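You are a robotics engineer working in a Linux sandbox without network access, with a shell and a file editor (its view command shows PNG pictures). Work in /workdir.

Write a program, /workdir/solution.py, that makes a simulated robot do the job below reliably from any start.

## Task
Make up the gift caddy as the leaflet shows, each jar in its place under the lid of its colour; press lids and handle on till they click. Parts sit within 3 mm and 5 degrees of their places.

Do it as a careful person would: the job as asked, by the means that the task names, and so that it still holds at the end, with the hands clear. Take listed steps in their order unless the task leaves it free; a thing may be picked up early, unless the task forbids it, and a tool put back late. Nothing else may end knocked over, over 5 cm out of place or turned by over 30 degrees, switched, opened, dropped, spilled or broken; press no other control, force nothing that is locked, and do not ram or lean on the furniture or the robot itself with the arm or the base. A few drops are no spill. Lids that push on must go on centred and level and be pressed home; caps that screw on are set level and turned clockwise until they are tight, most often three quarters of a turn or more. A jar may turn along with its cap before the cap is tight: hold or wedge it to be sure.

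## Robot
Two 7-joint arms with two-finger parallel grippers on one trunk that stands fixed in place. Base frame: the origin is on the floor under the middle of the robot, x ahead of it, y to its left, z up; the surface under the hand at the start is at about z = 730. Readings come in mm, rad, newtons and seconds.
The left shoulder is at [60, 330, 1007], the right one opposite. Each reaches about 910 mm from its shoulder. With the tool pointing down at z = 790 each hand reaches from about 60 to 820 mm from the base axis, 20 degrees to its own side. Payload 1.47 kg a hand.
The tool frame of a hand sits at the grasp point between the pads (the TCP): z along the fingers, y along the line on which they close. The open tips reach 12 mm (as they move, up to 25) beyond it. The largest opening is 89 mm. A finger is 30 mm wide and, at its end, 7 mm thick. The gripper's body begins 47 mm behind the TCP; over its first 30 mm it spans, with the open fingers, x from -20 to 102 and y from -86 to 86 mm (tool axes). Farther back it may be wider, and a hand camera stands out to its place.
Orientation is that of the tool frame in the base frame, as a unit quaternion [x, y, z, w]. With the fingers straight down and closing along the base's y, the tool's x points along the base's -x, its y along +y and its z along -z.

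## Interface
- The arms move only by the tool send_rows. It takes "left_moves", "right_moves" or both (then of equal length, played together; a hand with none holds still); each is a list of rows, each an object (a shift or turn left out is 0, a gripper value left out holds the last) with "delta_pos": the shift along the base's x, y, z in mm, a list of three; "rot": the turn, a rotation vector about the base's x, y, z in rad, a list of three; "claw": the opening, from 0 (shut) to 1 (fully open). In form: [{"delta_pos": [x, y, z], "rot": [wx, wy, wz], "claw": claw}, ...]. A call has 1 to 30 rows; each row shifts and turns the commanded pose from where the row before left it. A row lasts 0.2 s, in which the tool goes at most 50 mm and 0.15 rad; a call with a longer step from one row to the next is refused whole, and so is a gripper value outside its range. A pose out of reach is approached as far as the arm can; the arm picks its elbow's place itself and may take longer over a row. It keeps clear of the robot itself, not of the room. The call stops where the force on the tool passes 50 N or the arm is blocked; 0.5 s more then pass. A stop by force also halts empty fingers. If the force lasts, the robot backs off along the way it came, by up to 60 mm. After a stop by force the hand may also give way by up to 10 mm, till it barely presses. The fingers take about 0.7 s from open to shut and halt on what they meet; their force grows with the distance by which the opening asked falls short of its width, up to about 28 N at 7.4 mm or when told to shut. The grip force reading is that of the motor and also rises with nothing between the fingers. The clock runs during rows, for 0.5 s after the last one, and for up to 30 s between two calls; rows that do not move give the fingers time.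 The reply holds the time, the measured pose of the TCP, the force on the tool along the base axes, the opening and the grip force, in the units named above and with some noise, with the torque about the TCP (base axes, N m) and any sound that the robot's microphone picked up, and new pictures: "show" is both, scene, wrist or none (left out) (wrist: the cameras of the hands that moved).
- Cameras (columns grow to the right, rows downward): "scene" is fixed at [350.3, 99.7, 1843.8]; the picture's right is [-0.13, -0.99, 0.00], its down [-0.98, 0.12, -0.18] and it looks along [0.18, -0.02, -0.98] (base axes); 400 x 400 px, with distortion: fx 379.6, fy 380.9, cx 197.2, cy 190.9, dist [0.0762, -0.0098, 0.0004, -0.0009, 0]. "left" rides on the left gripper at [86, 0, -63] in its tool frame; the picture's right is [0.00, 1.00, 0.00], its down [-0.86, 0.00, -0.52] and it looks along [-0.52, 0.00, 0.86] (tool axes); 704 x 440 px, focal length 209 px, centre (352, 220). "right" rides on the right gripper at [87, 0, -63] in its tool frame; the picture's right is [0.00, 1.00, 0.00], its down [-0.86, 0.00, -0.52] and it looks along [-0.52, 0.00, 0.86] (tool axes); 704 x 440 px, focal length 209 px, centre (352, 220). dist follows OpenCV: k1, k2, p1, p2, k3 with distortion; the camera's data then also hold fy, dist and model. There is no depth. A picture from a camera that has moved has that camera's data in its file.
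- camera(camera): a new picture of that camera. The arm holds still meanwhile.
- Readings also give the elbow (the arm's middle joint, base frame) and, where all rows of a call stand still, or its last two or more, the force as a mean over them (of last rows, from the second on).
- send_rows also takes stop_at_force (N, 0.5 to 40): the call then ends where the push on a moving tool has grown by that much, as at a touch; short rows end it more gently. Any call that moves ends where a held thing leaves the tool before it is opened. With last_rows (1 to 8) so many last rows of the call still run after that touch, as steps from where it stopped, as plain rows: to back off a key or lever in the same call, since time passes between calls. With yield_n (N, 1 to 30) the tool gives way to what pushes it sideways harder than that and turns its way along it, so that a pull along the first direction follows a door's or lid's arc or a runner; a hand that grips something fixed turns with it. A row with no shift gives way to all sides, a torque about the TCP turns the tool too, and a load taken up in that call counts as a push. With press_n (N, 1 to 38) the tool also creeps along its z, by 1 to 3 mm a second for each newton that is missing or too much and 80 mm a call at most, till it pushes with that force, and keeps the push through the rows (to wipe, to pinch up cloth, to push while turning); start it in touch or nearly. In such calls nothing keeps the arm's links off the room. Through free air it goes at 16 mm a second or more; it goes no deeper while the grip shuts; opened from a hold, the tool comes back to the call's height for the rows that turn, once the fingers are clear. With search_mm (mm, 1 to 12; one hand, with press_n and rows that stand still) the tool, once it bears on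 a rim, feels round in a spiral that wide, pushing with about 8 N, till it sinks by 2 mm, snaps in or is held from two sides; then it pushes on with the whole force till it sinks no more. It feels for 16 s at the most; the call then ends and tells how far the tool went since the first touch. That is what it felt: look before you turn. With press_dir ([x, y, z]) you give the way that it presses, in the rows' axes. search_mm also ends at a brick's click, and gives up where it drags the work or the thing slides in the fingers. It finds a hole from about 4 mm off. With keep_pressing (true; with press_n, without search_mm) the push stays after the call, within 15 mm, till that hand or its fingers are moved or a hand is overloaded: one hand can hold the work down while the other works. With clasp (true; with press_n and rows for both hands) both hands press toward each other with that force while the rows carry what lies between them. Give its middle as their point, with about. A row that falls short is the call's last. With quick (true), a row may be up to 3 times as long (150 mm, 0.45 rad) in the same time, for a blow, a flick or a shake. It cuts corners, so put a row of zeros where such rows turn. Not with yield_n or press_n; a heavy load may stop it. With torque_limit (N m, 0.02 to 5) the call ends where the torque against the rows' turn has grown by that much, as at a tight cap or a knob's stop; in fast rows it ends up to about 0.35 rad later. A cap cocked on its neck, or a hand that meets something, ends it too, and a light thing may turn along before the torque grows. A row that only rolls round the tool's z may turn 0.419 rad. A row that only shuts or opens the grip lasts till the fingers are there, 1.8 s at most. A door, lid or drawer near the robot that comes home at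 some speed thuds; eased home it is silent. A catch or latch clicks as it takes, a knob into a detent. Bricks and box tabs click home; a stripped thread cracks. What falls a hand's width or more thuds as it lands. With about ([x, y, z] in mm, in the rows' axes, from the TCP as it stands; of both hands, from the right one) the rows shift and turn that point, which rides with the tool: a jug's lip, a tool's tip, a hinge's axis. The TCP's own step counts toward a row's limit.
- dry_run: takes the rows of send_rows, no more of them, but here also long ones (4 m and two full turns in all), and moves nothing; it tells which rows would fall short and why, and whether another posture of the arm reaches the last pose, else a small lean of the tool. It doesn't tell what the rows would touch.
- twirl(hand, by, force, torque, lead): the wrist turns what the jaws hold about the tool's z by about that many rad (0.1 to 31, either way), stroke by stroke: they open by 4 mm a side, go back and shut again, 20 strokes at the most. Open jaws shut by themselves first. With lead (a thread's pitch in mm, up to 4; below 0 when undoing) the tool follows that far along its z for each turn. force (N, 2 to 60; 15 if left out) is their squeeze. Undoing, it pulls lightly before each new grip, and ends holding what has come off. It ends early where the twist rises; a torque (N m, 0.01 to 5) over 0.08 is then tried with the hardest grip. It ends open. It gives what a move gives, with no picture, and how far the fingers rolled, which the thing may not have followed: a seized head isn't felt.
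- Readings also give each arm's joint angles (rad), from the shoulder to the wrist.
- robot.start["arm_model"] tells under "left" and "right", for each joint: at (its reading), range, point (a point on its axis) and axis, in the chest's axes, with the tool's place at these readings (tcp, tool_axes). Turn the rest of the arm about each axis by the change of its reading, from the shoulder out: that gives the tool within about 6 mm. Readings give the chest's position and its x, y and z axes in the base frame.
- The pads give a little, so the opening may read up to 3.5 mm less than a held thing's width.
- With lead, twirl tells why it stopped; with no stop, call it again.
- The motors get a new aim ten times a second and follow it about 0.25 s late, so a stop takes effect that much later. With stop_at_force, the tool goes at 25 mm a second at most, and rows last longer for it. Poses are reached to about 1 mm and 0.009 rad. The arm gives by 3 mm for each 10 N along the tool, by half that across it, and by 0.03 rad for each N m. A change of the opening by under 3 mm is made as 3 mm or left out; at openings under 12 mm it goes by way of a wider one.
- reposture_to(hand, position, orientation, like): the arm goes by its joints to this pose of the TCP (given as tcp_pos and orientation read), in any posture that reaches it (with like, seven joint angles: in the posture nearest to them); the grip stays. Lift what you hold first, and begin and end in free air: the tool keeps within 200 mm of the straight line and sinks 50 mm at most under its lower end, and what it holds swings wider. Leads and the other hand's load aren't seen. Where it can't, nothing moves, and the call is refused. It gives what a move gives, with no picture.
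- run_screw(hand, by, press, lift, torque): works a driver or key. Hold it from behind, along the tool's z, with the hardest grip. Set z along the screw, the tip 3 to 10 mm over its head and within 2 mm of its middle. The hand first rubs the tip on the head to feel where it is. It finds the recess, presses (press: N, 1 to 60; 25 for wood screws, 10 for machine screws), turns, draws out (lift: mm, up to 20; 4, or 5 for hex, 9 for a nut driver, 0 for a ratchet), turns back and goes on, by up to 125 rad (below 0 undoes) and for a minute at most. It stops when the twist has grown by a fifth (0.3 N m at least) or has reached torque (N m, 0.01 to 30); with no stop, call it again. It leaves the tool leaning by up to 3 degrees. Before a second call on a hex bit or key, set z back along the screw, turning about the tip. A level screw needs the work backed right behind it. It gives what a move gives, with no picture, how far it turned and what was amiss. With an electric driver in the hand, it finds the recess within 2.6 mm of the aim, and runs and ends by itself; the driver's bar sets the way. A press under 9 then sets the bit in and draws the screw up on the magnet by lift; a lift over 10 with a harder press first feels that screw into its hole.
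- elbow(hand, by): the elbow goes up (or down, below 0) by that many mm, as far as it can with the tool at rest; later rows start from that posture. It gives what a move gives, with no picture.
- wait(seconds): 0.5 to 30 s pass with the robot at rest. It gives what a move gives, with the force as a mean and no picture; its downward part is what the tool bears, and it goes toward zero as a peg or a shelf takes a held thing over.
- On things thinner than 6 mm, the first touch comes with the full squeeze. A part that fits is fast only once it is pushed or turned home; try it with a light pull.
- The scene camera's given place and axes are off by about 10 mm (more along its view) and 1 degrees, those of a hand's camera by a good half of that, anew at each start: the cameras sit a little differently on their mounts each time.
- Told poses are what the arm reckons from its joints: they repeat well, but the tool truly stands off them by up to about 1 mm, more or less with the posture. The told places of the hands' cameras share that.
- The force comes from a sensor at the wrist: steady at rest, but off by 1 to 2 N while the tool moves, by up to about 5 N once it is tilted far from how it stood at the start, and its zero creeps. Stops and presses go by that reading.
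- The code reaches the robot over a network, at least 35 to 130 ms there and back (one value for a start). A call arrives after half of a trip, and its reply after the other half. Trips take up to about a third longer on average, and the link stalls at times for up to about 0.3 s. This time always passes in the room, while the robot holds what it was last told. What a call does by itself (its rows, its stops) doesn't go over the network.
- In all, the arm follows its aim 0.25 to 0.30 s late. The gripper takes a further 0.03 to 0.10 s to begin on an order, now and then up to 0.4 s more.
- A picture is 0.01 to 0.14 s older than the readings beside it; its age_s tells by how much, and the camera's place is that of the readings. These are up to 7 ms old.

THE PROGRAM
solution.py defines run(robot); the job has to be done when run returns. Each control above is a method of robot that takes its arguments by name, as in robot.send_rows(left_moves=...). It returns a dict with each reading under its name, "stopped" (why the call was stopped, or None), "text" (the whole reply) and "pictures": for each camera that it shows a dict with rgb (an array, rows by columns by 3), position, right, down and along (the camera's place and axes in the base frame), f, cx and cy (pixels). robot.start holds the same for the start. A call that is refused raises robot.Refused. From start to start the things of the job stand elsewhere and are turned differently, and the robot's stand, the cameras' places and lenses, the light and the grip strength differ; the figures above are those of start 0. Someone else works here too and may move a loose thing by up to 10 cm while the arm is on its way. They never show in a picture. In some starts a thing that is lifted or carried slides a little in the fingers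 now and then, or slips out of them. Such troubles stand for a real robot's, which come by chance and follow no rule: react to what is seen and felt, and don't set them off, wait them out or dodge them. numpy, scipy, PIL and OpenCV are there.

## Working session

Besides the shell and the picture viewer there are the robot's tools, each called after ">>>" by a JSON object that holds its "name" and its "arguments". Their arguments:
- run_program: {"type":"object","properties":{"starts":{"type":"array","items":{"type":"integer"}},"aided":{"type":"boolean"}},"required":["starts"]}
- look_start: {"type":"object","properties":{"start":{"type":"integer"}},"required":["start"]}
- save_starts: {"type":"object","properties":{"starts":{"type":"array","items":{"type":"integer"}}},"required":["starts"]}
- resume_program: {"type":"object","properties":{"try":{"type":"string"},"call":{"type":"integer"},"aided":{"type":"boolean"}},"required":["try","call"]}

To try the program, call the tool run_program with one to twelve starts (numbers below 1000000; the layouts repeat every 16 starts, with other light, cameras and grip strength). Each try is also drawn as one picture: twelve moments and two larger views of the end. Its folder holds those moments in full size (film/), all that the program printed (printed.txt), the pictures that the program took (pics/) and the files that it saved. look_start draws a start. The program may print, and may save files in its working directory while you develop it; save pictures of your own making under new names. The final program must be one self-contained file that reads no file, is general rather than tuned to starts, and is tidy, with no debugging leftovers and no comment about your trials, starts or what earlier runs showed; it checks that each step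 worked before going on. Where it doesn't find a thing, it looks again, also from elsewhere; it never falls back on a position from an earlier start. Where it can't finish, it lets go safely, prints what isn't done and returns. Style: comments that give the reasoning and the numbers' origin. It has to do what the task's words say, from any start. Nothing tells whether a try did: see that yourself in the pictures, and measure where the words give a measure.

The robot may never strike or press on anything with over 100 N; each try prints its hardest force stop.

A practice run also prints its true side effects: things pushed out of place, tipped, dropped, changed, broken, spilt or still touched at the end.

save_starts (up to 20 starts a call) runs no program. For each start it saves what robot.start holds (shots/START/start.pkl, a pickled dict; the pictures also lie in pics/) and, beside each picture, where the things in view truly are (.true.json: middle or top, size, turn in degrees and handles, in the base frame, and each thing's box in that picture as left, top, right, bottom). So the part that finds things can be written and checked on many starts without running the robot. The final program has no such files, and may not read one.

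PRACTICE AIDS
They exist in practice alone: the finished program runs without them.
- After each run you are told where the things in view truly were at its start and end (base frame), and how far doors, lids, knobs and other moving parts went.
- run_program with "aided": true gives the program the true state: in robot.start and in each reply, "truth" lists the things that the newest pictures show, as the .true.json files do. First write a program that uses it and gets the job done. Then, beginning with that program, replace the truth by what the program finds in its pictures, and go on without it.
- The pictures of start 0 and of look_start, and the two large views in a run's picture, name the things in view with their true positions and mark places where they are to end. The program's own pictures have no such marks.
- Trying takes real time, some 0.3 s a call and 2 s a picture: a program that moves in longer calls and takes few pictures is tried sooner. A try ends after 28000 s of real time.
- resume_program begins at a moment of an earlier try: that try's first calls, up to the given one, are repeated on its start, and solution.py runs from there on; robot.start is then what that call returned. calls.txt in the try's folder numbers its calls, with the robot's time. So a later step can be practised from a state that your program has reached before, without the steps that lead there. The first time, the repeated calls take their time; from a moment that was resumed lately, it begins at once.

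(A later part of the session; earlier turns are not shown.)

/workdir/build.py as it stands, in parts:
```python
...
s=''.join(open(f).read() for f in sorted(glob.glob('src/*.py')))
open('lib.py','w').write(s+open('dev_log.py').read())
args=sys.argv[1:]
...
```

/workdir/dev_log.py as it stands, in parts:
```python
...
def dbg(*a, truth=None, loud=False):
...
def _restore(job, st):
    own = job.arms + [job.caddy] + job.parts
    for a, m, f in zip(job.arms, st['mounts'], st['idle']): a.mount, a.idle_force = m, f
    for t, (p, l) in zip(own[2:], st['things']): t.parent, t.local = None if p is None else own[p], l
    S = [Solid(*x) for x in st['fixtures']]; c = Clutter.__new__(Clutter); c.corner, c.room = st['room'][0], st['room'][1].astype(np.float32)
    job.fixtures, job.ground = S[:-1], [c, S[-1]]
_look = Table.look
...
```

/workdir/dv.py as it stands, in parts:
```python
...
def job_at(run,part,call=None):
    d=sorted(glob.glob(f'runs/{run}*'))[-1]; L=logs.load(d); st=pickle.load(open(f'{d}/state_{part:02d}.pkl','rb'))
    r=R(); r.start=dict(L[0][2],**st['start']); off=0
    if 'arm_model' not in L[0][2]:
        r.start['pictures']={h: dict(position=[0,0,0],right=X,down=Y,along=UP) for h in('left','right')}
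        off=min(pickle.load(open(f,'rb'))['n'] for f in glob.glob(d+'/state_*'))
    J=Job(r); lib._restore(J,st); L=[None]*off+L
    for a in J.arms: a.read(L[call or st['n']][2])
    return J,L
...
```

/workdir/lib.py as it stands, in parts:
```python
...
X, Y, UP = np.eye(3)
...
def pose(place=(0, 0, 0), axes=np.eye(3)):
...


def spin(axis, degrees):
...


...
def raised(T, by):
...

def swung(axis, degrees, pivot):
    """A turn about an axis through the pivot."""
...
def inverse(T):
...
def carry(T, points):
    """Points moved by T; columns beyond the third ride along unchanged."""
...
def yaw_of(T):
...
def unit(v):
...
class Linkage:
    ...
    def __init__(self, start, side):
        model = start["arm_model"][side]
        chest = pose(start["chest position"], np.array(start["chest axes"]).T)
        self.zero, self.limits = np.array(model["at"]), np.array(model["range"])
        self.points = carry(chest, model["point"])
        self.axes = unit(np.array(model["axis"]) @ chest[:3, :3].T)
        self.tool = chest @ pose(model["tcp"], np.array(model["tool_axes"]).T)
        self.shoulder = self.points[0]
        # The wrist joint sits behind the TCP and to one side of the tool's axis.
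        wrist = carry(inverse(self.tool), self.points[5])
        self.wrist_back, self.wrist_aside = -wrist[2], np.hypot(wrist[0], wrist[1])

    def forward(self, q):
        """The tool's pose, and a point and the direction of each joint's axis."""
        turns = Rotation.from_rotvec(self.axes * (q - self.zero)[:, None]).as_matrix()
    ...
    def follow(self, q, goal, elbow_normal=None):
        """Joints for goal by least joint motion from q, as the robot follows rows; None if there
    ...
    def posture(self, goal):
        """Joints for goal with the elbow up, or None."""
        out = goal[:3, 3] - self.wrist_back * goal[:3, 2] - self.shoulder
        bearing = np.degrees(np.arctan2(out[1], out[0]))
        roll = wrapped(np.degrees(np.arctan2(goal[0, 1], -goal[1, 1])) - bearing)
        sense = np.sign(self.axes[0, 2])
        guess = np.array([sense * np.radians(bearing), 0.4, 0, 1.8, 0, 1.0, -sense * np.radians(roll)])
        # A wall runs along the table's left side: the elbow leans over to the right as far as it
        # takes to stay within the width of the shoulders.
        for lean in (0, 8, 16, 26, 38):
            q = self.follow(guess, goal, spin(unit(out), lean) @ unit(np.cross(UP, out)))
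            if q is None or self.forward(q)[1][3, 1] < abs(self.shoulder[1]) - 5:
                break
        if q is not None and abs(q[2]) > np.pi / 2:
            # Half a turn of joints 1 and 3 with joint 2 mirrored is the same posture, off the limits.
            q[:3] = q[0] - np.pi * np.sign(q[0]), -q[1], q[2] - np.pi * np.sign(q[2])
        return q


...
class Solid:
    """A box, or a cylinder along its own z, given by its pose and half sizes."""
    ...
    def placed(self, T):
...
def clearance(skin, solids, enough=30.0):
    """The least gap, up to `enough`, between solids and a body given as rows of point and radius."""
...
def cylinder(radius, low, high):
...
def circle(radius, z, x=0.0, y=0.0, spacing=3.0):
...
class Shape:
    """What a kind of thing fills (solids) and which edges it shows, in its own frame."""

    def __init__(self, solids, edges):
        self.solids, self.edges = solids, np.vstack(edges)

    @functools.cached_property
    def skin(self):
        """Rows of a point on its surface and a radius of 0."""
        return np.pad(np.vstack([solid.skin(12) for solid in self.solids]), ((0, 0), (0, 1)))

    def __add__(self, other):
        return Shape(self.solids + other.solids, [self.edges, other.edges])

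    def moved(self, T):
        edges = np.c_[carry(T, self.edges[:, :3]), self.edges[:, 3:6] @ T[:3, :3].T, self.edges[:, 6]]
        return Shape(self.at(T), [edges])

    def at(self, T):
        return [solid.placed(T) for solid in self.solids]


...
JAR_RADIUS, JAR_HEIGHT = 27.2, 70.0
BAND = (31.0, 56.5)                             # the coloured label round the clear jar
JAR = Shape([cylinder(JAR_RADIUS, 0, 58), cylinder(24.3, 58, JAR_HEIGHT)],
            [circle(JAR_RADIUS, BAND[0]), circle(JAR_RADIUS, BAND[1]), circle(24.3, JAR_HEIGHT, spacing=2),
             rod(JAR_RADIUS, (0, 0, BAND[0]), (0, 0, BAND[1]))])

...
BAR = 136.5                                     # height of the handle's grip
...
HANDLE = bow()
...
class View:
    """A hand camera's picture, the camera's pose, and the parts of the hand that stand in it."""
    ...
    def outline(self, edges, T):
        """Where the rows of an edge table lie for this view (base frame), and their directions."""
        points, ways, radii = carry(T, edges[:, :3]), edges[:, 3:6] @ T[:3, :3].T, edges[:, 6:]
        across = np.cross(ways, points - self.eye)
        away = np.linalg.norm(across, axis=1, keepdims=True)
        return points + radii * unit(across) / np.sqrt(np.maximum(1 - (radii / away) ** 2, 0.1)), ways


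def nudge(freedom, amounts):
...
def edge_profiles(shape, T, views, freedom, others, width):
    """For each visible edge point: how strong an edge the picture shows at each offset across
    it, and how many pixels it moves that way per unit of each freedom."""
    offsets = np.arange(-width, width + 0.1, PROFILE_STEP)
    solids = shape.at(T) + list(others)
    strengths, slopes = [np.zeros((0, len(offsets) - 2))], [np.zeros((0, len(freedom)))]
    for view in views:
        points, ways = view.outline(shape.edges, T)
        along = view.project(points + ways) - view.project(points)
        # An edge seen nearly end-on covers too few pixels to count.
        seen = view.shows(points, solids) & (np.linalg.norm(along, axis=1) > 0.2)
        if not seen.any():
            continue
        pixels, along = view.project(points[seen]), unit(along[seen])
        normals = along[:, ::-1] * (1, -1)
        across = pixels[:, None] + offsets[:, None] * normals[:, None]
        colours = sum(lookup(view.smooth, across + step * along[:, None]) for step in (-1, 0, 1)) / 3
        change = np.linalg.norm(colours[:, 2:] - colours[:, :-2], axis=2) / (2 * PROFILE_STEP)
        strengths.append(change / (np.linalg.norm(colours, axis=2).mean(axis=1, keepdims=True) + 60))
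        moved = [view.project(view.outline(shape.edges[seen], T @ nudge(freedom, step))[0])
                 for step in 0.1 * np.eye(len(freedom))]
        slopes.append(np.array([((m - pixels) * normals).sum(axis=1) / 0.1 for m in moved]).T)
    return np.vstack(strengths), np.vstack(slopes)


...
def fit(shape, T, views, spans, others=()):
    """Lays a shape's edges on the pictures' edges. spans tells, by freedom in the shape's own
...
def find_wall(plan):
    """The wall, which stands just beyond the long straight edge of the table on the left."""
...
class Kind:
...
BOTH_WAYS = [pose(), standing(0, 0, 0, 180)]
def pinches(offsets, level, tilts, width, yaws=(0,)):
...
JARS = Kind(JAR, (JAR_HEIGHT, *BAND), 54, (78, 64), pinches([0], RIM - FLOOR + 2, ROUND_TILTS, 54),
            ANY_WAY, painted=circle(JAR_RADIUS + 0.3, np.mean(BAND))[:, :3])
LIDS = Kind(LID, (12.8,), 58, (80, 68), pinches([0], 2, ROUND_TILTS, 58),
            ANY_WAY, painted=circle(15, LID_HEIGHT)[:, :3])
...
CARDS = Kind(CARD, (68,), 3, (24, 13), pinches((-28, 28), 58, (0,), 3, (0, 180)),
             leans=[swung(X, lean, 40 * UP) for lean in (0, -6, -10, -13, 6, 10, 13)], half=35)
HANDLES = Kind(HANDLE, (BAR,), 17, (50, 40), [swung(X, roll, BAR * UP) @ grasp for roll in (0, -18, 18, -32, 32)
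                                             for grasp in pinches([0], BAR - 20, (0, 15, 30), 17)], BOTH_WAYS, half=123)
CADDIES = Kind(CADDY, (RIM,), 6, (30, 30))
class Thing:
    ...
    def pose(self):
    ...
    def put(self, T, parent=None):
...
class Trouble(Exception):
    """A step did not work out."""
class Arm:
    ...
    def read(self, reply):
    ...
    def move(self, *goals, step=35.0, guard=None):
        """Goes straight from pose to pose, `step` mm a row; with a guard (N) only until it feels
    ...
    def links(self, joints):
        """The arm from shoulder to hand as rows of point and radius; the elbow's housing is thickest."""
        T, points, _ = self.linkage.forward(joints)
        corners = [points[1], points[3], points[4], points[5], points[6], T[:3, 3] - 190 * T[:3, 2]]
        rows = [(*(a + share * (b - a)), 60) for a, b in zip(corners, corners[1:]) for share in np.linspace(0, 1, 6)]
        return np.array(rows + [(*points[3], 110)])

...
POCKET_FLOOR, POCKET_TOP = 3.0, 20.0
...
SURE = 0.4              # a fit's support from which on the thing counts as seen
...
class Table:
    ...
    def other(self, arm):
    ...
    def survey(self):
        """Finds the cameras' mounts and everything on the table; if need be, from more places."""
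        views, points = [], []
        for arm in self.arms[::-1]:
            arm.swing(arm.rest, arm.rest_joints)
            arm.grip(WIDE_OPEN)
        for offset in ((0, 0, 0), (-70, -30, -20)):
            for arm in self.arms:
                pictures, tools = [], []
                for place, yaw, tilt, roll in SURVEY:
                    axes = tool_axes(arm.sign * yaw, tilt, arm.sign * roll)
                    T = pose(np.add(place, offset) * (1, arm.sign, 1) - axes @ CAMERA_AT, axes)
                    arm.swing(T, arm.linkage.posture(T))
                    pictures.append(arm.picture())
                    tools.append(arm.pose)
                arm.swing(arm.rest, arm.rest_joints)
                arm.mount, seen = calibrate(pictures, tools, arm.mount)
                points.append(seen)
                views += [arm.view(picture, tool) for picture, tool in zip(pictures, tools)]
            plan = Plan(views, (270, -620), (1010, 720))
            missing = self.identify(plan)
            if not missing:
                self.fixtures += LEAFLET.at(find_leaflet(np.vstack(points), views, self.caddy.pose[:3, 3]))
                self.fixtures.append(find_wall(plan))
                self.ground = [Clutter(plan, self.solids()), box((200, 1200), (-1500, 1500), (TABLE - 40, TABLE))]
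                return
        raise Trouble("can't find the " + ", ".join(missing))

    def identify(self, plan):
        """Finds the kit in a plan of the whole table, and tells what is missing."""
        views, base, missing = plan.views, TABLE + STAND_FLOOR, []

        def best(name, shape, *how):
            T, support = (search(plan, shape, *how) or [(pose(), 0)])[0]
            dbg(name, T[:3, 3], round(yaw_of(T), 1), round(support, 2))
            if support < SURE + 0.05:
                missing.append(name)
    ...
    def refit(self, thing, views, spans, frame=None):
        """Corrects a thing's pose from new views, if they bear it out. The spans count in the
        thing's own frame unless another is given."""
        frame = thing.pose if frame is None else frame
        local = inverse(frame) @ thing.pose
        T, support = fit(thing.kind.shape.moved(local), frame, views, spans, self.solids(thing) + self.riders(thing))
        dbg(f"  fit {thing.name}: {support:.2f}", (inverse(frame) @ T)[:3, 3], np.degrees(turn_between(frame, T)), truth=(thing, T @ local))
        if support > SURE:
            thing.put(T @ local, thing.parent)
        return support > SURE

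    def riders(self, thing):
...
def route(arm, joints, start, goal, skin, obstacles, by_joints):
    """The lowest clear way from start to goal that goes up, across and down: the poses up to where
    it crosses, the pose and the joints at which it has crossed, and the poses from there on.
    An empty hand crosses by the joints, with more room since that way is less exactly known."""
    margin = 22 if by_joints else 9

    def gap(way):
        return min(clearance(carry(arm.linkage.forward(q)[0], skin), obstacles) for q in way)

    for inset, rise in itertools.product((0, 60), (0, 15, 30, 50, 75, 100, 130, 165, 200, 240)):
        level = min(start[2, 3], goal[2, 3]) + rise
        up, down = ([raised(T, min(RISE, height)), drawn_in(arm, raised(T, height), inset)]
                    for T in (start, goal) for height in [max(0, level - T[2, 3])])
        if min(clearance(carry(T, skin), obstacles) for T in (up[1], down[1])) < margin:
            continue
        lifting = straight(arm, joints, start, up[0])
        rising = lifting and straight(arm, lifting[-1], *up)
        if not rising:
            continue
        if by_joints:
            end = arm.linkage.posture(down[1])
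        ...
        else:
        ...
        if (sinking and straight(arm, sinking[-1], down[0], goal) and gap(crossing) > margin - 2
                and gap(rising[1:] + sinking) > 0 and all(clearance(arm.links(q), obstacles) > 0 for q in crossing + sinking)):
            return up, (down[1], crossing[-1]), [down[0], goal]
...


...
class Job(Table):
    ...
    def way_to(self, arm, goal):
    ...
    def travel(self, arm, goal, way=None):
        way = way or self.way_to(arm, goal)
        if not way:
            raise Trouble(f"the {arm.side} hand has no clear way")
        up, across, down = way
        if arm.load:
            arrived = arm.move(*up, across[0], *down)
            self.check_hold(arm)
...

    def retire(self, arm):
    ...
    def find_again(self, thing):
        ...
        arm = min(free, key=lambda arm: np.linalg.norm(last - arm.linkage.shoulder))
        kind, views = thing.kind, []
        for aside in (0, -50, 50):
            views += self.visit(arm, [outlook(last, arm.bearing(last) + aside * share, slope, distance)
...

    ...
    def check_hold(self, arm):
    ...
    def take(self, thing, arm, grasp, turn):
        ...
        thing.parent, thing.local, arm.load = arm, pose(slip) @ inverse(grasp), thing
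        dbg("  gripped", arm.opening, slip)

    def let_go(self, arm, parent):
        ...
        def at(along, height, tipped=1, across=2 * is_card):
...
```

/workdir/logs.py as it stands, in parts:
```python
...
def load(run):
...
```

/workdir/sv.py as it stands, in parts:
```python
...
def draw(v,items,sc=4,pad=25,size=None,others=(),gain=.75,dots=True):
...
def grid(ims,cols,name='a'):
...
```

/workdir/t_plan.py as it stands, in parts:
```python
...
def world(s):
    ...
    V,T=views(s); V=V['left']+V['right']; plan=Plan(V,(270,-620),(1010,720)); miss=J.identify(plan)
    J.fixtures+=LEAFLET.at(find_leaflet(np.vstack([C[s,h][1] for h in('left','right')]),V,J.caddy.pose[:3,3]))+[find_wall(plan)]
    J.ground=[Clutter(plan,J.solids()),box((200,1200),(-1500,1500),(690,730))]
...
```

```bash
cd /workdir && cat >> dv.py <<'E'
KINDS=dict(jar=JARS,lid=LIDS,card=CARDS,handle=HANDLES,caddy=CADDIES)
def fits(run,key):
    d=sorted(glob.glob(f'runs/{run}*'))[-1]; L=logs.load(d); f=open(d+'/fits.pkl','rb'); out=[]
    off=0 if 'arm_model' in L[0][2] else min(pickle.load(open(g,'rb'))['n'] for g in glob.glob(d+'/state_*'))
    while True:
        try: r=pickle.load(f)
        except EOFError: break
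        if not r['name'].endswith(key): continue
        r['views']=[View(L[n-off][2]['pictures'][side],cam,[Solid(*b) for b in blind]) for n,side,cam,blind in r['views'] if not r.update(n=n)]
        r['others']=[Solid(*b) for b in r['others']]; r['run']=run
        k=key.replace('jar','cracker'); h=dict(caddy=23,divider=20,cracker=35,lid=7,card=34,handle=72)[k]; r['mid']=np.array([-4*(k=='caddy'),0,h])
        c=[t for t in r['truth'] if k in t['name'] and (key not in('jar','lid') or r['name'].split()[0] in t['name'])]
        r['true']=min(c,key=lambda t:np.linalg.norm(carry(r['T'],r['mid'])-t['centre'])) if c else None
        out.append(r)
    return out
def redo(r,shape,spans=None):
    frame=r['T'] if r['frame'] is None else r['frame']; local=inverse(frame)@r['T']
    T,s=fit(shape.moved(local),frame,r['views'],spans or r['spans'],r['others']); T=T@local
    return T,s,(carry(T,r['mid'])-r['true']['centre'] if r['true'] else np.full(3,np.nan))
E
python - <<'E'
from dv import *
F=sum((fits(r,'jar') for r in('013_start0','013_start1','013_start3')),[])
G={'pick':[r for r in F if not r['held'] and not r['placed']],'held':[r for r in F if r['held']],'placed':[r for r in F if r['placed']]}
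E=JAR.edges
variants={'old':JAR,'band':Shape([cylinder(27.2,31,56)],[E]),'band40':Shape([cylinder(27.2,31,45)],[E]),'norod':Shape([cylinder(27.2,31,56)],[E[E[:,6]==0]]),
 'toponly':Shape([cylinder(27.2,31,56)],[circle(27.2,56.5),circle(24.3,70,spacing=2)])}
for g,rs in G.items():
    print(g,len(rs))
    for n,sh in variants.items():
        R_=[redo(r,sh) for r in rs]; e=np.array([np.linalg.norm(x[2][:2]) for x in R_]); s=np.array([x[1] for x in R_])
        print(f'  {n:8s} err rms {np.sqrt(np.nanmean(e**2)):.2f} max {np.nanmax(e):.1f} support min {s.min():.2f} med {np.median(s):.2f}')
ims=[]
for r in G['placed']:
    T,s,e=redo(r,JAR); print(r['name'],round(s,2),e, carry(r['T'],r['mid'])-r['true']['centre']); ims+=[draw(r['views'][0],[(JAR,T)],size=300,dots=False,gain=.9),draw(r['views'][0],[(JAR,T)],size=300,others=r['others'])]
grid(ims,4)
E
```

```text
pick 21
  old      err rms 0.68 max 1.3 support min 0.27 med 0.45
  band     err rms 0.54 max 0.8 support min 0.33 med 0.50
  band40   err rms 0.52 max 0.8 support min 0.33 med 0.50
  norod    err rms 0.62 max 1.0 support min 0.34 med 0.55
  toponly  err rms 1.97 max 6.4 support min 0.32 med 0.51
held 14
  old      err rms 0.77 max 1.7 support min 0.51 med 0.66
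  band     err rms 0.78 max 1.9 support min 0.46 med 0.56
  band40   err rms 0.78 max 1.9 support min 0.46 med 0.56
  norod    err rms 0.73 max 1.6 support min 0.46 med 0.58
  toponly  err rms 0.93 max 1.6 support min 0.38 med 0.55
placed 6
  old      err rms 0.74 max 1.5 support min 0.56 med 0.70
  band     err rms 0.74 max 1.4 support min 0.55 med 0.69
  band40   err rms 0.74 max 1.5 support min 0.55 med 0.69
  norod    err rms 0.74 max 1.5 support min 0.60 med 0.69
  toponly  err rms 0.76 max 1.5 support min 0.59 med 0.69
red jar 0.71 [ 0.4  0.6 -0. ] [-1.4 -0.7 -0. ]
yellow jar 0.69 [ 0.3  0.4 -0. ] [ 0.3  0.3 -0. ]
green jar 0.72 [-0. -0. -0.] [-0.3 -0.1 -0. ]
pink jar 0.6 [-0.1 -0.5 -0. ] [ 0.2 -0.1 -0. ]
blue jar 0.7 [ 0.1 -0.3 -0. ] [-0.4  0.2 -0. ]
orange jar 0.56 [-0.2 -1.4 -0. ] [-0.2 -1.4 -0. ]
```

View /workdir/v/a.png

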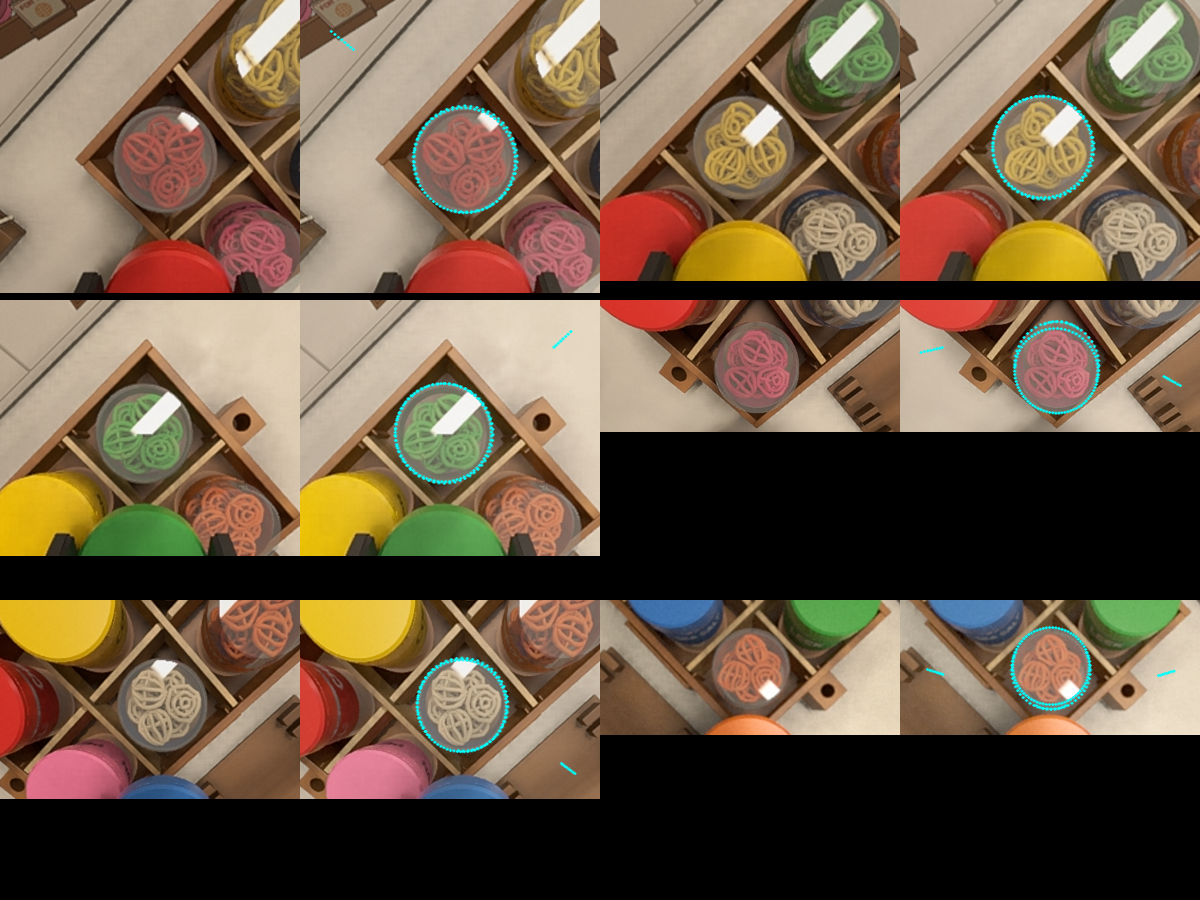

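```bash
cd /workdir && cat > ed.py <<'E'
def sub(f,a,b,n=1):
    import glob
    f=glob.glob(f'src/{f}*')[0]; s=open(f).read()
    assert s.count(a)>=1,('missing',f,a[:60]); assert n!=1 or s.count(a)==1,('many',f,a[:60])
    open(f,'w').write(s.replace(a,b))
E
python - <<'E'
from ed import sub
sub('30','''    """What a kind of thing fills (solids) and which edges it shows, in its own frame."""

    def __init__(self, solids, edges):
        self.solids, self.edges = solids, np.vstack(edges)
''','''    """What a kind of thing fills (solids), which edges it shows, and what of it can't be seen
    through (all of it, unless told), in its own frame."""

    def __init__(self, solids, edges, opaque=None):
        self.solids, self.edges, self.opaque = solids, np.vstack(edges), opaque or solids
''')
sub('30','return Shape(self.at(T), [edges])','return Shape(self.at(T), [edges], [solid.placed(T) for solid in self.opaque])')
sub('35','(0, 0, BAND[1]))])','(0, 0, BAND[1]))], [cylinder(JAR_RADIUS, BAND[0], BAND[1] - 0.5)])')
sub('50','solids = shape.at(T) + list(others)','solids = [solid.placed(T) for solid in shape.opaque] + list(others)')
sub('50','''        across = np.cross(ways, points - self.eye)
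        away = np.linalg.norm(across, axis=1, keepdims=True)
        return points + radii * unit(across) / np.sqrt(np.maximum(1 - (radii / away) ** 2, 0.1)), ways
''','''        across = np.cross(ways, points - self.eye)
        sight = 1 - (radii / np.linalg.norm(across, axis=1, keepdims=True)) ** 2
        # A rod that is seen end-on has no outline along it; such rows get no direction.
        return points + radii * unit(across) / np.sqrt(np.maximum(sight, 0.1)), ways * (sight > 0.1)
''')
sub('20','''        self.wrist_back, self.wrist_aside = -wrist[2], np.hypot(wrist[0], wrist[1])
''','''        self.wrist_back, self.wrist_aside = -wrist[2], np.hypot(wrist[0], wrist[1])
        # How far to the left the elbow may go; until the room is known, no farther than the shoulders.
        self.leftmost = abs(self.shoulder[1]) - 5
''')
sub('20','''        # A wall runs along the table's left side: the elbow leans over to the right as far as it
        # takes to stay within the width of the shoulders.
        for lean in (0, 8, 16, 26, 38):
            q = self.follow(guess, goal, spin(unit(out), lean) @ unit(np.cross(UP, out)))
            if q is None or self.forward(q)[1][3, 1] < abs(self.shoulder[1]) - 5:
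                break
''','''        # A wall runs along the table's left side, so the elbow may have to lean over to the right.
        # It then leans well over: from a nearly upright upper arm it would swing about wildly.
        for lean in (0, 8, 16, 26, 38):
            q = self.follow(guess, goal, spin(unit(out), lean) @ unit(np.cross(UP, out)))
            if q is None or (self.forward(q)[1][3, 1] < self.leftmost and (lean == 0 or abs(q[1]) > 0.55)):
                break
''')
sub('70','''the elbow's housing is thickest."""
        T, points, _ = self.linkage.forward(joints)''','''the elbow's housing, which
        stands out along its axis, comes last."""
        T, points, axes = self.linkage.forward(joints)''')
sub('70','return np.array(rows + [(*points[3], 110)])','return np.array(rows + [(*(points[3] + 72 * axes[3]), 75)])')
sub('75','''                self.fixtures.append(find_wall(plan))
''','''                self.add_wall(find_wall(plan))
''')
sub('75','''    def identify(self, plan):''','''    def add_wall(self, wall):
        self.fixtures.append(wall)
        for arm in self.arms:
            arm.linkage.leftmost = wall.T[1, 3] - wall.half[1] - 170

    def identify(self, plan):''')
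sub('75','''        if support > SURE:
            thing.put(T @ local, thing.parent)
        return support > SURE
''','''        # Faint edges, such as a clear jar's from above, will do if they are just where expected.
        seen = support > SURE or (support > 0.6 * SURE and np.linalg.norm((T - frame)[:3, 3]) < 2)
        if seen:
            thing.put(T @ local, thing.parent)
        return seen
''')
sub('80','''and gap(rising[1:] + sinking) > 0 and all(clearance(arm.links(q), obstacles) > 0 for q in crossing + sinking)):''',
'''and gap(rising[1:] + sinking) > 0 and room(lifting + rising + crossing + sinking) > min(0, room([joints]) - 2)):''')
sub('80','''    for inset, rise in''','''    def room(way):
        return min(clearance(arm.links(q), obstacles) for q in way)

    for inset, rise in''')
sub('65','swung(X, lean, 40 * UP)','swung(X, lean, 63 * UP)')
sub('90','''        way = way or self.way_to(arm, goal)
        if not way:
''','''        way = way or self.way_to(arm, goal)
        if not way and not arm.load and goal is not arm.rest:
            self.retire(arm)
            way = self.way_to(arm, goal)
        if not way:
''')
sub('90','''        kind, views = thing.kind, []
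''','''        if len(free) == 2:
            self.retire(self.other(arm))
        kind, views = thing.kind, []
''')
sub('90','''        dbg("  gripped", arm.opening, slip)
''','''        dbg("  gripped", arm.opening, slip, arm.force - arm.idle_force)
        if not kind.is_round and not arm.move(raised(arm.pose, 15), step=5, guard=20):
            dbg("  stuck", arm.force - arm.idle_force)
            self.check_hold(arm)
            self.let_go(arm, None)
            raise Trouble(f"the {thing.name} sticks in its stand")
''')
s=open('dev_log.py').read()
s=s.replace("job.fixtures, job.ground = S[:-1], [c, S[-1]]","job.fixtures, job.ground = S[:-2], [c, S[-1]]; job.add_wall(S[-2])")
open('dev_log.py','w').write(s)
s=open('t_plan.py').read()
s=s.replace("J.caddy.pose[:3,3]))+[find_wall(plan)]","J.caddy.pose[:3,3])); J.add_wall(find_wall(plan))")
open('t_plan.py','w').write(s)
E
python build.py dev resume=013_start3:15
```

```text
runs/013_start3 call 293
```

>>> {"name": "resume_program", "arguments": {"try": "013_start3", "call": 293, "aided": true}}

```text
start 3: the program ran to its end; ended at 650 s after 63 calls; force stops 0; side effects: none; picture: runs/014_start3/film.png
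truly, at the start (base frame, mm): gift caddy middle [713.0, 96.0, 753.0], turned -91.0 degrees; long divider middle [590.0, 80.0, 754.0], turned -90.0 degrees; short divider middle [510.0, 80.0, 754.0], turned -90.0 degrees; short divider middle [550.0, 80.0, 754.0], turned -90.0 degrees; red cracker jar middle [891.0, 326.0, 765.0], turned 104.0 degrees; yellow cracker jar middle [447.0, 117.0, 765.0], turned -30.0 degrees; green cracker jar middle [578.0, 252.0, 765.0], turned -165.0 degrees; pink cracker jar middle [475.0, 241.0, 765.0], turned -175.0 degrees; blue cracker jar middle [713.0, 400.0, 765.0], turned -92.0 degrees; orange cracker jar middle [486.0, 381.0, 765.0], turned -46.0 degrees; gift card middle [810.0, 325.0, 768.0], turned -90.0 degrees; red jar lid middle [353.0, -148.0, 737.0], turned 5.0 degrees; yellow jar lid middle [455.0, -99.0, 737.0], turned -161.0 degrees; green jar lid middle [428.0, 24.0, 737.0], turned -127.0 degrees; pink jar lid middle [640.0, -353.0, 737.0], turned -21.0 degrees; blue jar lid middle [614.0, -119.0, 737.0], turned -86.0 degrees
truly, at the end (base frame, mm): gift caddy middle [710.0, 100.0, 753.0], turned -92.0 degrees; long divider middle [714.0, 99.0, 756.0], turned -92.0 degrees; short divider middle [713.0, 64.0, 756.0], turned -2.0 degrees; short divider middle [716.0, 136.0, 756.0], turned -2.0 degrees; red cracker jar middle [751.0, 171.0, 771.0], turned 133.0 degrees; yellow cracker jar middle [750.0, 98.0, 771.0], turned -46.0 degrees; green cracker jar middle [746.0, 25.0, 771.0], turned 167.0 degrees; pink cracker jar middle [679.0, 173.0, 771.0], turned -176.0 degrees; blue cracker jar middle [678.0, 101.0, 771.0], turned -137.0 degrees; orange cracker jar middle [675.0, 29.0, 771.0], turned -91.0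 degrees; gift card middle [635.0, 102.0, 768.0], turned -92.0 degrees; red jar lid middle [751.0, 171.0, 803.0], turned 20.0 degrees; yellow jar lid middle [750.0, 98.0, 803.0], turned -161.0 degrees; green jar lid middle [746.0, 25.0, 803.0], turned -124.0 degrees; pink jar lid middle [679.0, 173.0, 803.0], turned 99.0 degrees; blue jar lid middle [678.0, 101.0, 803.0], turned -87.0 degrees
324 t609 TROUBLE the fingers missed the handle
332 t619 TROUBLE the fingers missed the handle
340 t629 TROUBLE the fingers missed the handle
348 t640 TROUBLE the fingers missed the handle
356 t650 TROUBLE the fingers missed the handle
Not done: the fingers missed the handle
356 t650 cpu 5
```

```bash
cd /workdir && head -30 runs/014_start3/dbg.txt | cut -c1-200; python - <<'E'
from dv import *
J,L=job_at('014_start3',16); ims=[]
print(J.handle.pose[:3,3],yaw_of(J.handle.pose))
idx=[i for i in range(294,325) if L[i][2].get('pictures')]; print(idx)
ims=[list(L[i][2]['pictures'].values())[0]['rgb'] for i in idx[1:]]
grid(ims[:6],2)
for i in range(318,325): r=L[i][2]; print(i,L[i][0],r['right_tcp_pos'],r['right_force'],r['right_opening'],r['stopped'])
E
```

```text
293     0 card: left cost 14.3 tilt 13 x 28 yaw -91 -> -92
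297   555   fit card: 0.83 [-0.2  1.7  0. ] [ 0.   0.   0.5]  ERR [ 0.3 -0.4  0. ]
299   559   gripped 4.1 [-0.1 -0.   0.9] [-2.3  0.   0.8]
305   571   fit caddy: 0.71 [-0.1  0.4  0. ] [ 0.   0.   0.2]  ERR [-0.5 -0.9 -0. ]
305   571   fit card: 0.59 [ 0.7  0.   3.2] [ 0.5 -0.  -0. ]  ERR [ 0.6 -0.6 -0.4]
307   579   entered True [ 2.9  1.8  5.6] [ 0.1 -0.1 -0.2]
308   580   flush [-0.3  1.6  7.1] [-0.8 -3.1  0.1] False
309   587   level [-2.   2.   1.4] [-0.5 -3.2  0.2] False
310   588   lowered [ 1.6  2.2 -1.7] [ 0.2 -0.9  0.5] False
314   592   fit caddy: 0.75 [ 0.1  1.6  0. ] [ 0.   0.  -0.5]  ERR [-0.4 -0.3 -0. ]
314   592   fit card: 0.65 [ 1.   0.   1.7] [-0.2  0.   0. ]  ERR [ 0.2 -0.5  0.7]
314   592 handle: right cost 10.4 tilt 35 x -2 yaw 8 -> 96
320   603   fit handle: 0.83 [ 0.3 -0.   0. ] [ 0.  0.  0.]
322   607   no grip 21.6 None [-0.1 -0.9  0.1]
324   609 TROUBLE the fingers missed the handle
324   609 handle: right cost 10.4 tilt 35 x -2 yaw 8 -> 96
328   613   fit handle: 0.80 [-0.5 -0.   0. ] [ 0.  0.  0.]
330   617   no grip 21.6 None [-0.4 -0.1 -0.3]
332   619 TROUBLE the fingers missed the handle
332   619 handle: right cost 10.4 tilt 35 x -2 yaw 8 -> 96
336   623   fit handle: 0.81 [ 0.6  0.3  0. ] [ 0.   0.  -0.1]
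338   627   no grip 21.6 None [-0.6 -0.  -0.1]
340   629 TROUBLE the fingers missed the handle
340   629 handle: right cost 10.4 tilt 35 x -2 yaw 8 -> 96
344   634   fit handle: 0.80 [-0.2 -0.   0. ] [ 0.   0.   0.1]
346   637   no grip 21.6 None [ 0.3  0.4 -0. ]
348   640 TROUBLE the fingers missed the handle
348   640 handle: right cost 10.4 tilt 35 x -2 yaw 8 -> 96
352   644   fit handle: 0.81 [-0.1 -0.   0. ] [ 0.   0.  -0.1]
354   648   no grip 21.6 None [-0.  -0.  -0.3]Traceback (most recent call last):
  File "<stdin>", line 2, in <module>
  File "/workdir/dv.py", line 13, in job_at
    J=Job(r); lib._restore(J,st); L=[None]*off+L
  File "/workdir/lib.py", line 1022, in __init__
    self.arms = [Arm(robot, "left"), Arm(robot, "right")]
                 ~~~^^^^^^^^^^^^^^^
  File "/workdir/lib.py", line 890, in __init__
    told = robot.start["pictures"][side]
           ~~~~~~~~~~~~~~~~~~~~~~~^^^^^^
KeyError: 'left'
```

View /workdir/v/a.png

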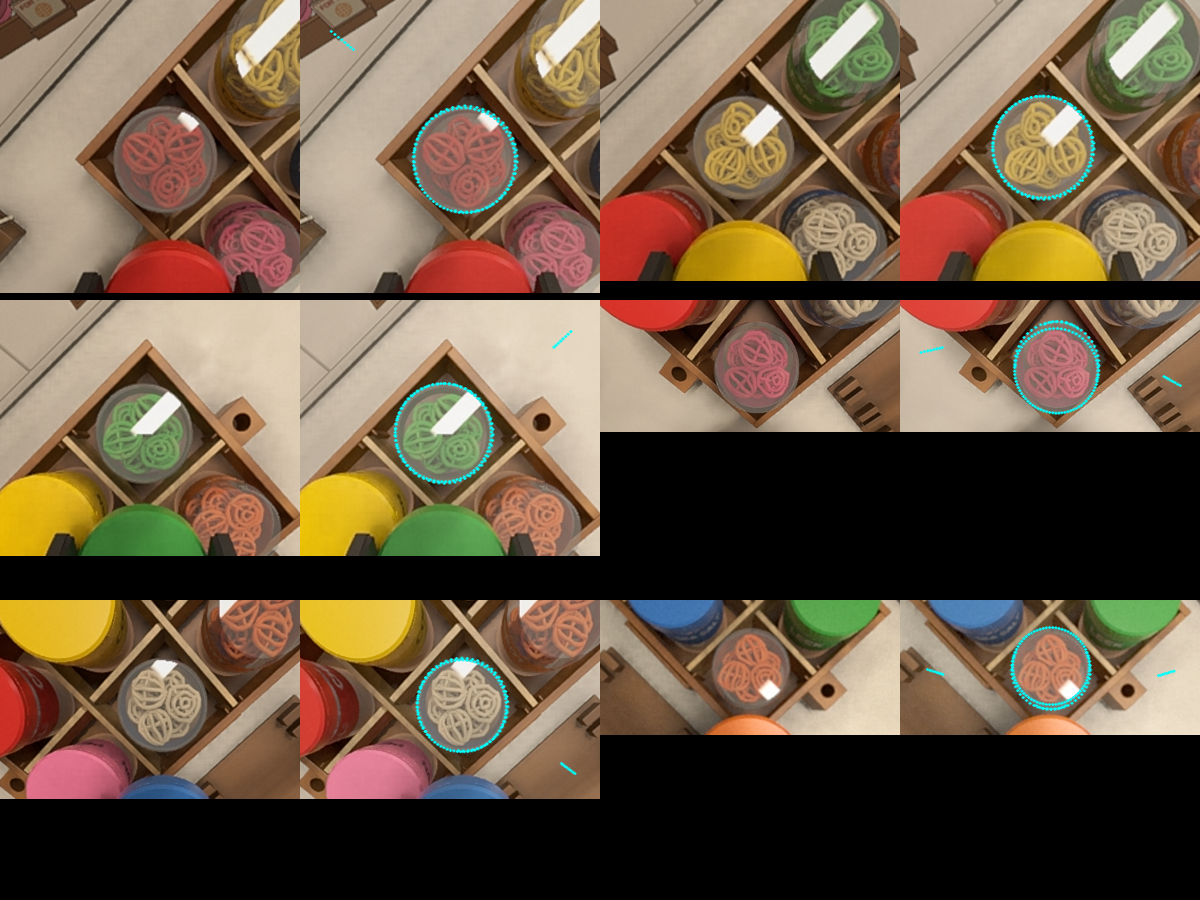

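```bash
cd /workdir && python - <<'E'
s=open('dv.py').read()
s=s.replace("    if 'arm_model' not in L[0][2]:","    if L[0][2]['t']>1:").replace("off=0 if 'arm_model' in L[0][2] else","off=0 if L[0][2]['t']<1 else")
open('dv.py','w').write(s)
E
python - <<'E'
from dv import *
J,L=job_at('014_start3',16); ims=[]
print(J.handle.pose[:3,3],yaw_of(J.handle.pose))
idx=[i for i in range(294,325) if L[i][2].get('pictures')]; print(idx)
ims=[list(L[i][2]['pictures'].values())[0]['rgb'] for i in idx[1:]]
grid([ims[0],ims[1],ims[3],ims[4]],2)
E
```

```text
[ 659.4 -290.8  734. ] -0.11132583403800629
[297, 304, 305, 313, 314, 320]
```

View /workdir/v/a.png

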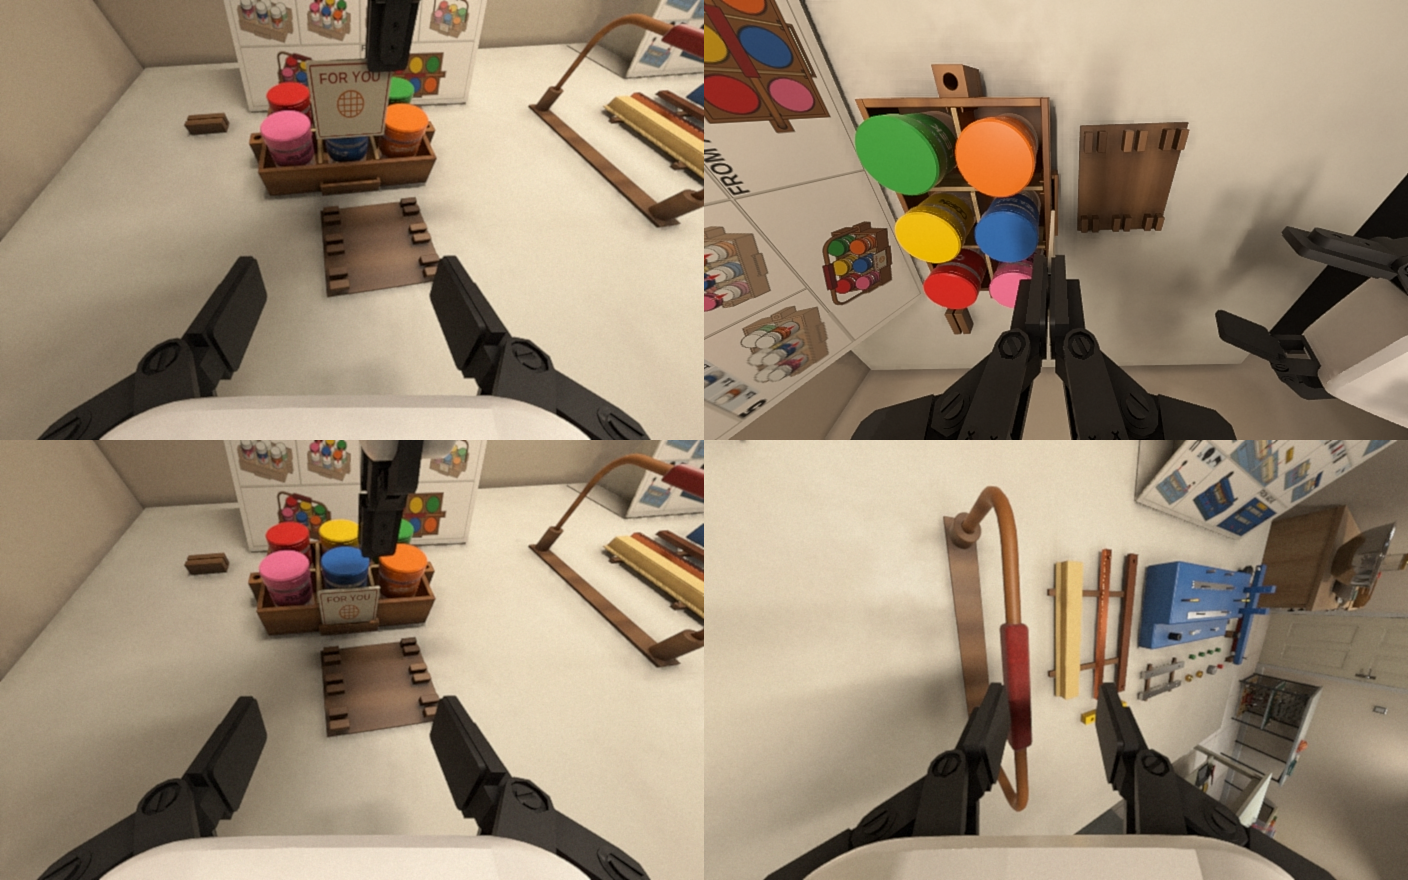

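```bash
cd /workdir && python - <<'E'
from ed import sub
sub('65','''HANDLES = Kind(HANDLE, (BAR,), 17, (50, 40), [swung(X, roll, BAR * UP) @ grasp for roll in (0, -18, 18, -32, 32)
                                             for grasp in pinches([0], BAR - 20, (0, 15, 30), 17)], BOTH_WAYS, half=123)''',
'''HANDLES = Kind(HANDLE, (BAR,), 16, (50, 40), pinches((0, -25), BAR - 20, (0, 15, 30, 45, 60), 16), BOTH_WAYS, half=123)''')
sub('75','POCKET_FLOOR, POCKET_TOP = 3.0','POCKET_FLOOR, POCKET_TOP = 4.0')
sub('75','CARD_FALL = 9.0','CARD_FALL = 8.0')
sub('90','''            # Its round grip can also spin between the pads.
            self.refit(thing, views, dict(roll=5, x=2, z=2), thing.pose @ pose(BAR * UP))
''','')
E
python build.py dev resume=014_start3:16
```

```text
runs/014_start3 call 314
```

>>> {"name": "resume_program", "arguments": {"try": "014_start3", "call": 314, "aided": true}}

```text
start 3: the program ran to its end; ended at 646 s after 29 calls; force stops 0; side effects: none; picture: runs/015_start3/film.png
truly, at the start (base frame, mm): gift caddy middle [713.0, 96.0, 753.0], turned -91.0 degrees; long divider middle [590.0, 80.0, 754.0], turned -90.0 degrees; short divider middle [510.0, 80.0, 754.0], turned -90.0 degrees; short divider middle [550.0, 80.0, 754.0], turned -90.0 degrees; red cracker jar middle [891.0, 326.0, 765.0], turned 104.0 degrees; yellow cracker jar middle [447.0, 117.0, 765.0], turned -30.0 degrees; green cracker jar middle [578.0, 252.0, 765.0], turned -165.0 degrees; pink cracker jar middle [475.0, 241.0, 765.0], turned -175.0 degrees; blue cracker jar middle [713.0, 400.0, 765.0], turned -92.0 degrees; orange cracker jar middle [486.0, 381.0, 765.0], turned -46.0 degrees; gift card middle [810.0, 325.0, 768.0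], turned -90.0 degrees; red jar lid middle [353.0, -148.0, 737.0], turned 5.0 degrees; yellow jar lid middle [455.0, -99.0, 737.0], turned -161.0 degrees; green jar lid middle [428.0, 24.0, 737.0], turned -127.0 degrees; pink jar lid middle [640.0, -353.0, 737.0], turned -21.0 degrees; blue jar lid middle [614.0, -119.0, 737.0], turned -86.0 degrees
truly, at the end (base frame, mm): gift caddy middle [710.0, 100.0, 753.0], turned -92.0 degrees; long divider middle [714.0, 99.0, 756.0], turned -92.0 degrees; short divider middle [713.0, 64.0, 756.0], turned -2.0 degrees; short divider middle [716.0, 136.0, 756.0], turned -2.0 degrees; red cracker jar middle [751.0, 171.0, 771.0], turned 133.0 degrees; yellow cracker jar middle [750.0, 98.0, 771.0], turned -46.0 degrees; green cracker jar middle [746.0, 25.0, 771.0], turned 167.0 degrees; pink cracker jar middle [679.0, 173.0, 771.0], turned -176.0 degrees; blue cracker jar middle [678.0, 101.0, 771.0], turned -137.0 degrees; orange cracker jar middle [675.0, 29.0, 771.0], turned -91.0 degrees; gift card middle [635.0, 102.0, 768.0], turned -92.0 degrees; red jar lid middle [751.0, 171.0, 803.0], turned 20.0 degrees; yellow jar lid middle [750.0, 98.0, 803.0], turned -161.0 degrees; green jar lid middle [746.0, 25.0, 803.0], turned -124.0 degrees; pink jar lid middle [679.0, 173.0, 803.0], turned 99.0 degrees; blue jar lid middle [678.0, 101.0, 803.0], turned -87.0 degrees
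343 t646 cpu 2
```

```bash
cd /workdir && cat runs/015_start3/dbg.txt | cut -c1-200; python - <<'E'
from dv import *
J,L=job_at('015_start3',16); ims=[]
idx=[i for i in range(315,len(L)) if L[i][2].get('pictures')]; print(idx)
ims=[list(L[i][2]['pictures'].values())[0]['rgb'] for i in idx[1:]]
grid(ims,2)
print([t for i in idx for t in L[i][2]['truth'] if 'hand' in t['name']])
E
```

```text
314     0 handle: right cost 15.0 tilt 60 x -43 yaw -0 -> 88
320   604   fit handle: 0.64 [-0.1 -0.1  0. ] [ 0.  0.  0.]  ERR [-0.7 -0.8  0. ]
322   608   gripped 16.0 [-0.   0.   0.4] [ 0.   0.1  0. ]
328   622   fit caddy: 0.80 [-0.4  0.   0. ] [ 0.   0.  -0.1]  ERR [-0.8 -0.2 -0. ]
328   622   fit handle: 0.74 [-0.8  0.   0.9] [-0.5  0.   0. ]
328   622   fit handle: 0.81 [-0.1  0.6  0.1] [-0.   0.2  0.1]
330   627   lowered [-0.3  0.5  1.7] [ 0.  -0.2  1.1] True
332   629    press [-0.9 -0.8  4.8] [-0.2 -0.4  0. ] 
333   630    press [-0.4 -0.8  8.6] [-0.2 -0.5 -0.2] 
334   631    press [  0.4   0.4  11.5] [-0.3 -0.8  0.1] 
335   631    press [-0.4 -1.2 16.1] [-0.2 -0.7 -0.1] 
336   632    press [-1.  -2.  19.2] [ 0.9 -0.9 -0.7] 
337   633    [heard] snap
337   633    press [  1.3   0.6  21.8] [ 0.3 -0.6 -1.5] snap
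338   634 handle press True [-0.2  0.1  0.3]
343   646 cpu 2
[320, 327, 328, 331, 341]
[{'name': 'carrying handle', 'centre': [660.0, -290.0, 806.0], 'size': [260.0, 16.0, 143.0], 'yaw': 0.0, 'tilt': 0, 'foot_top_z': [735.0, 878.0]}]
```

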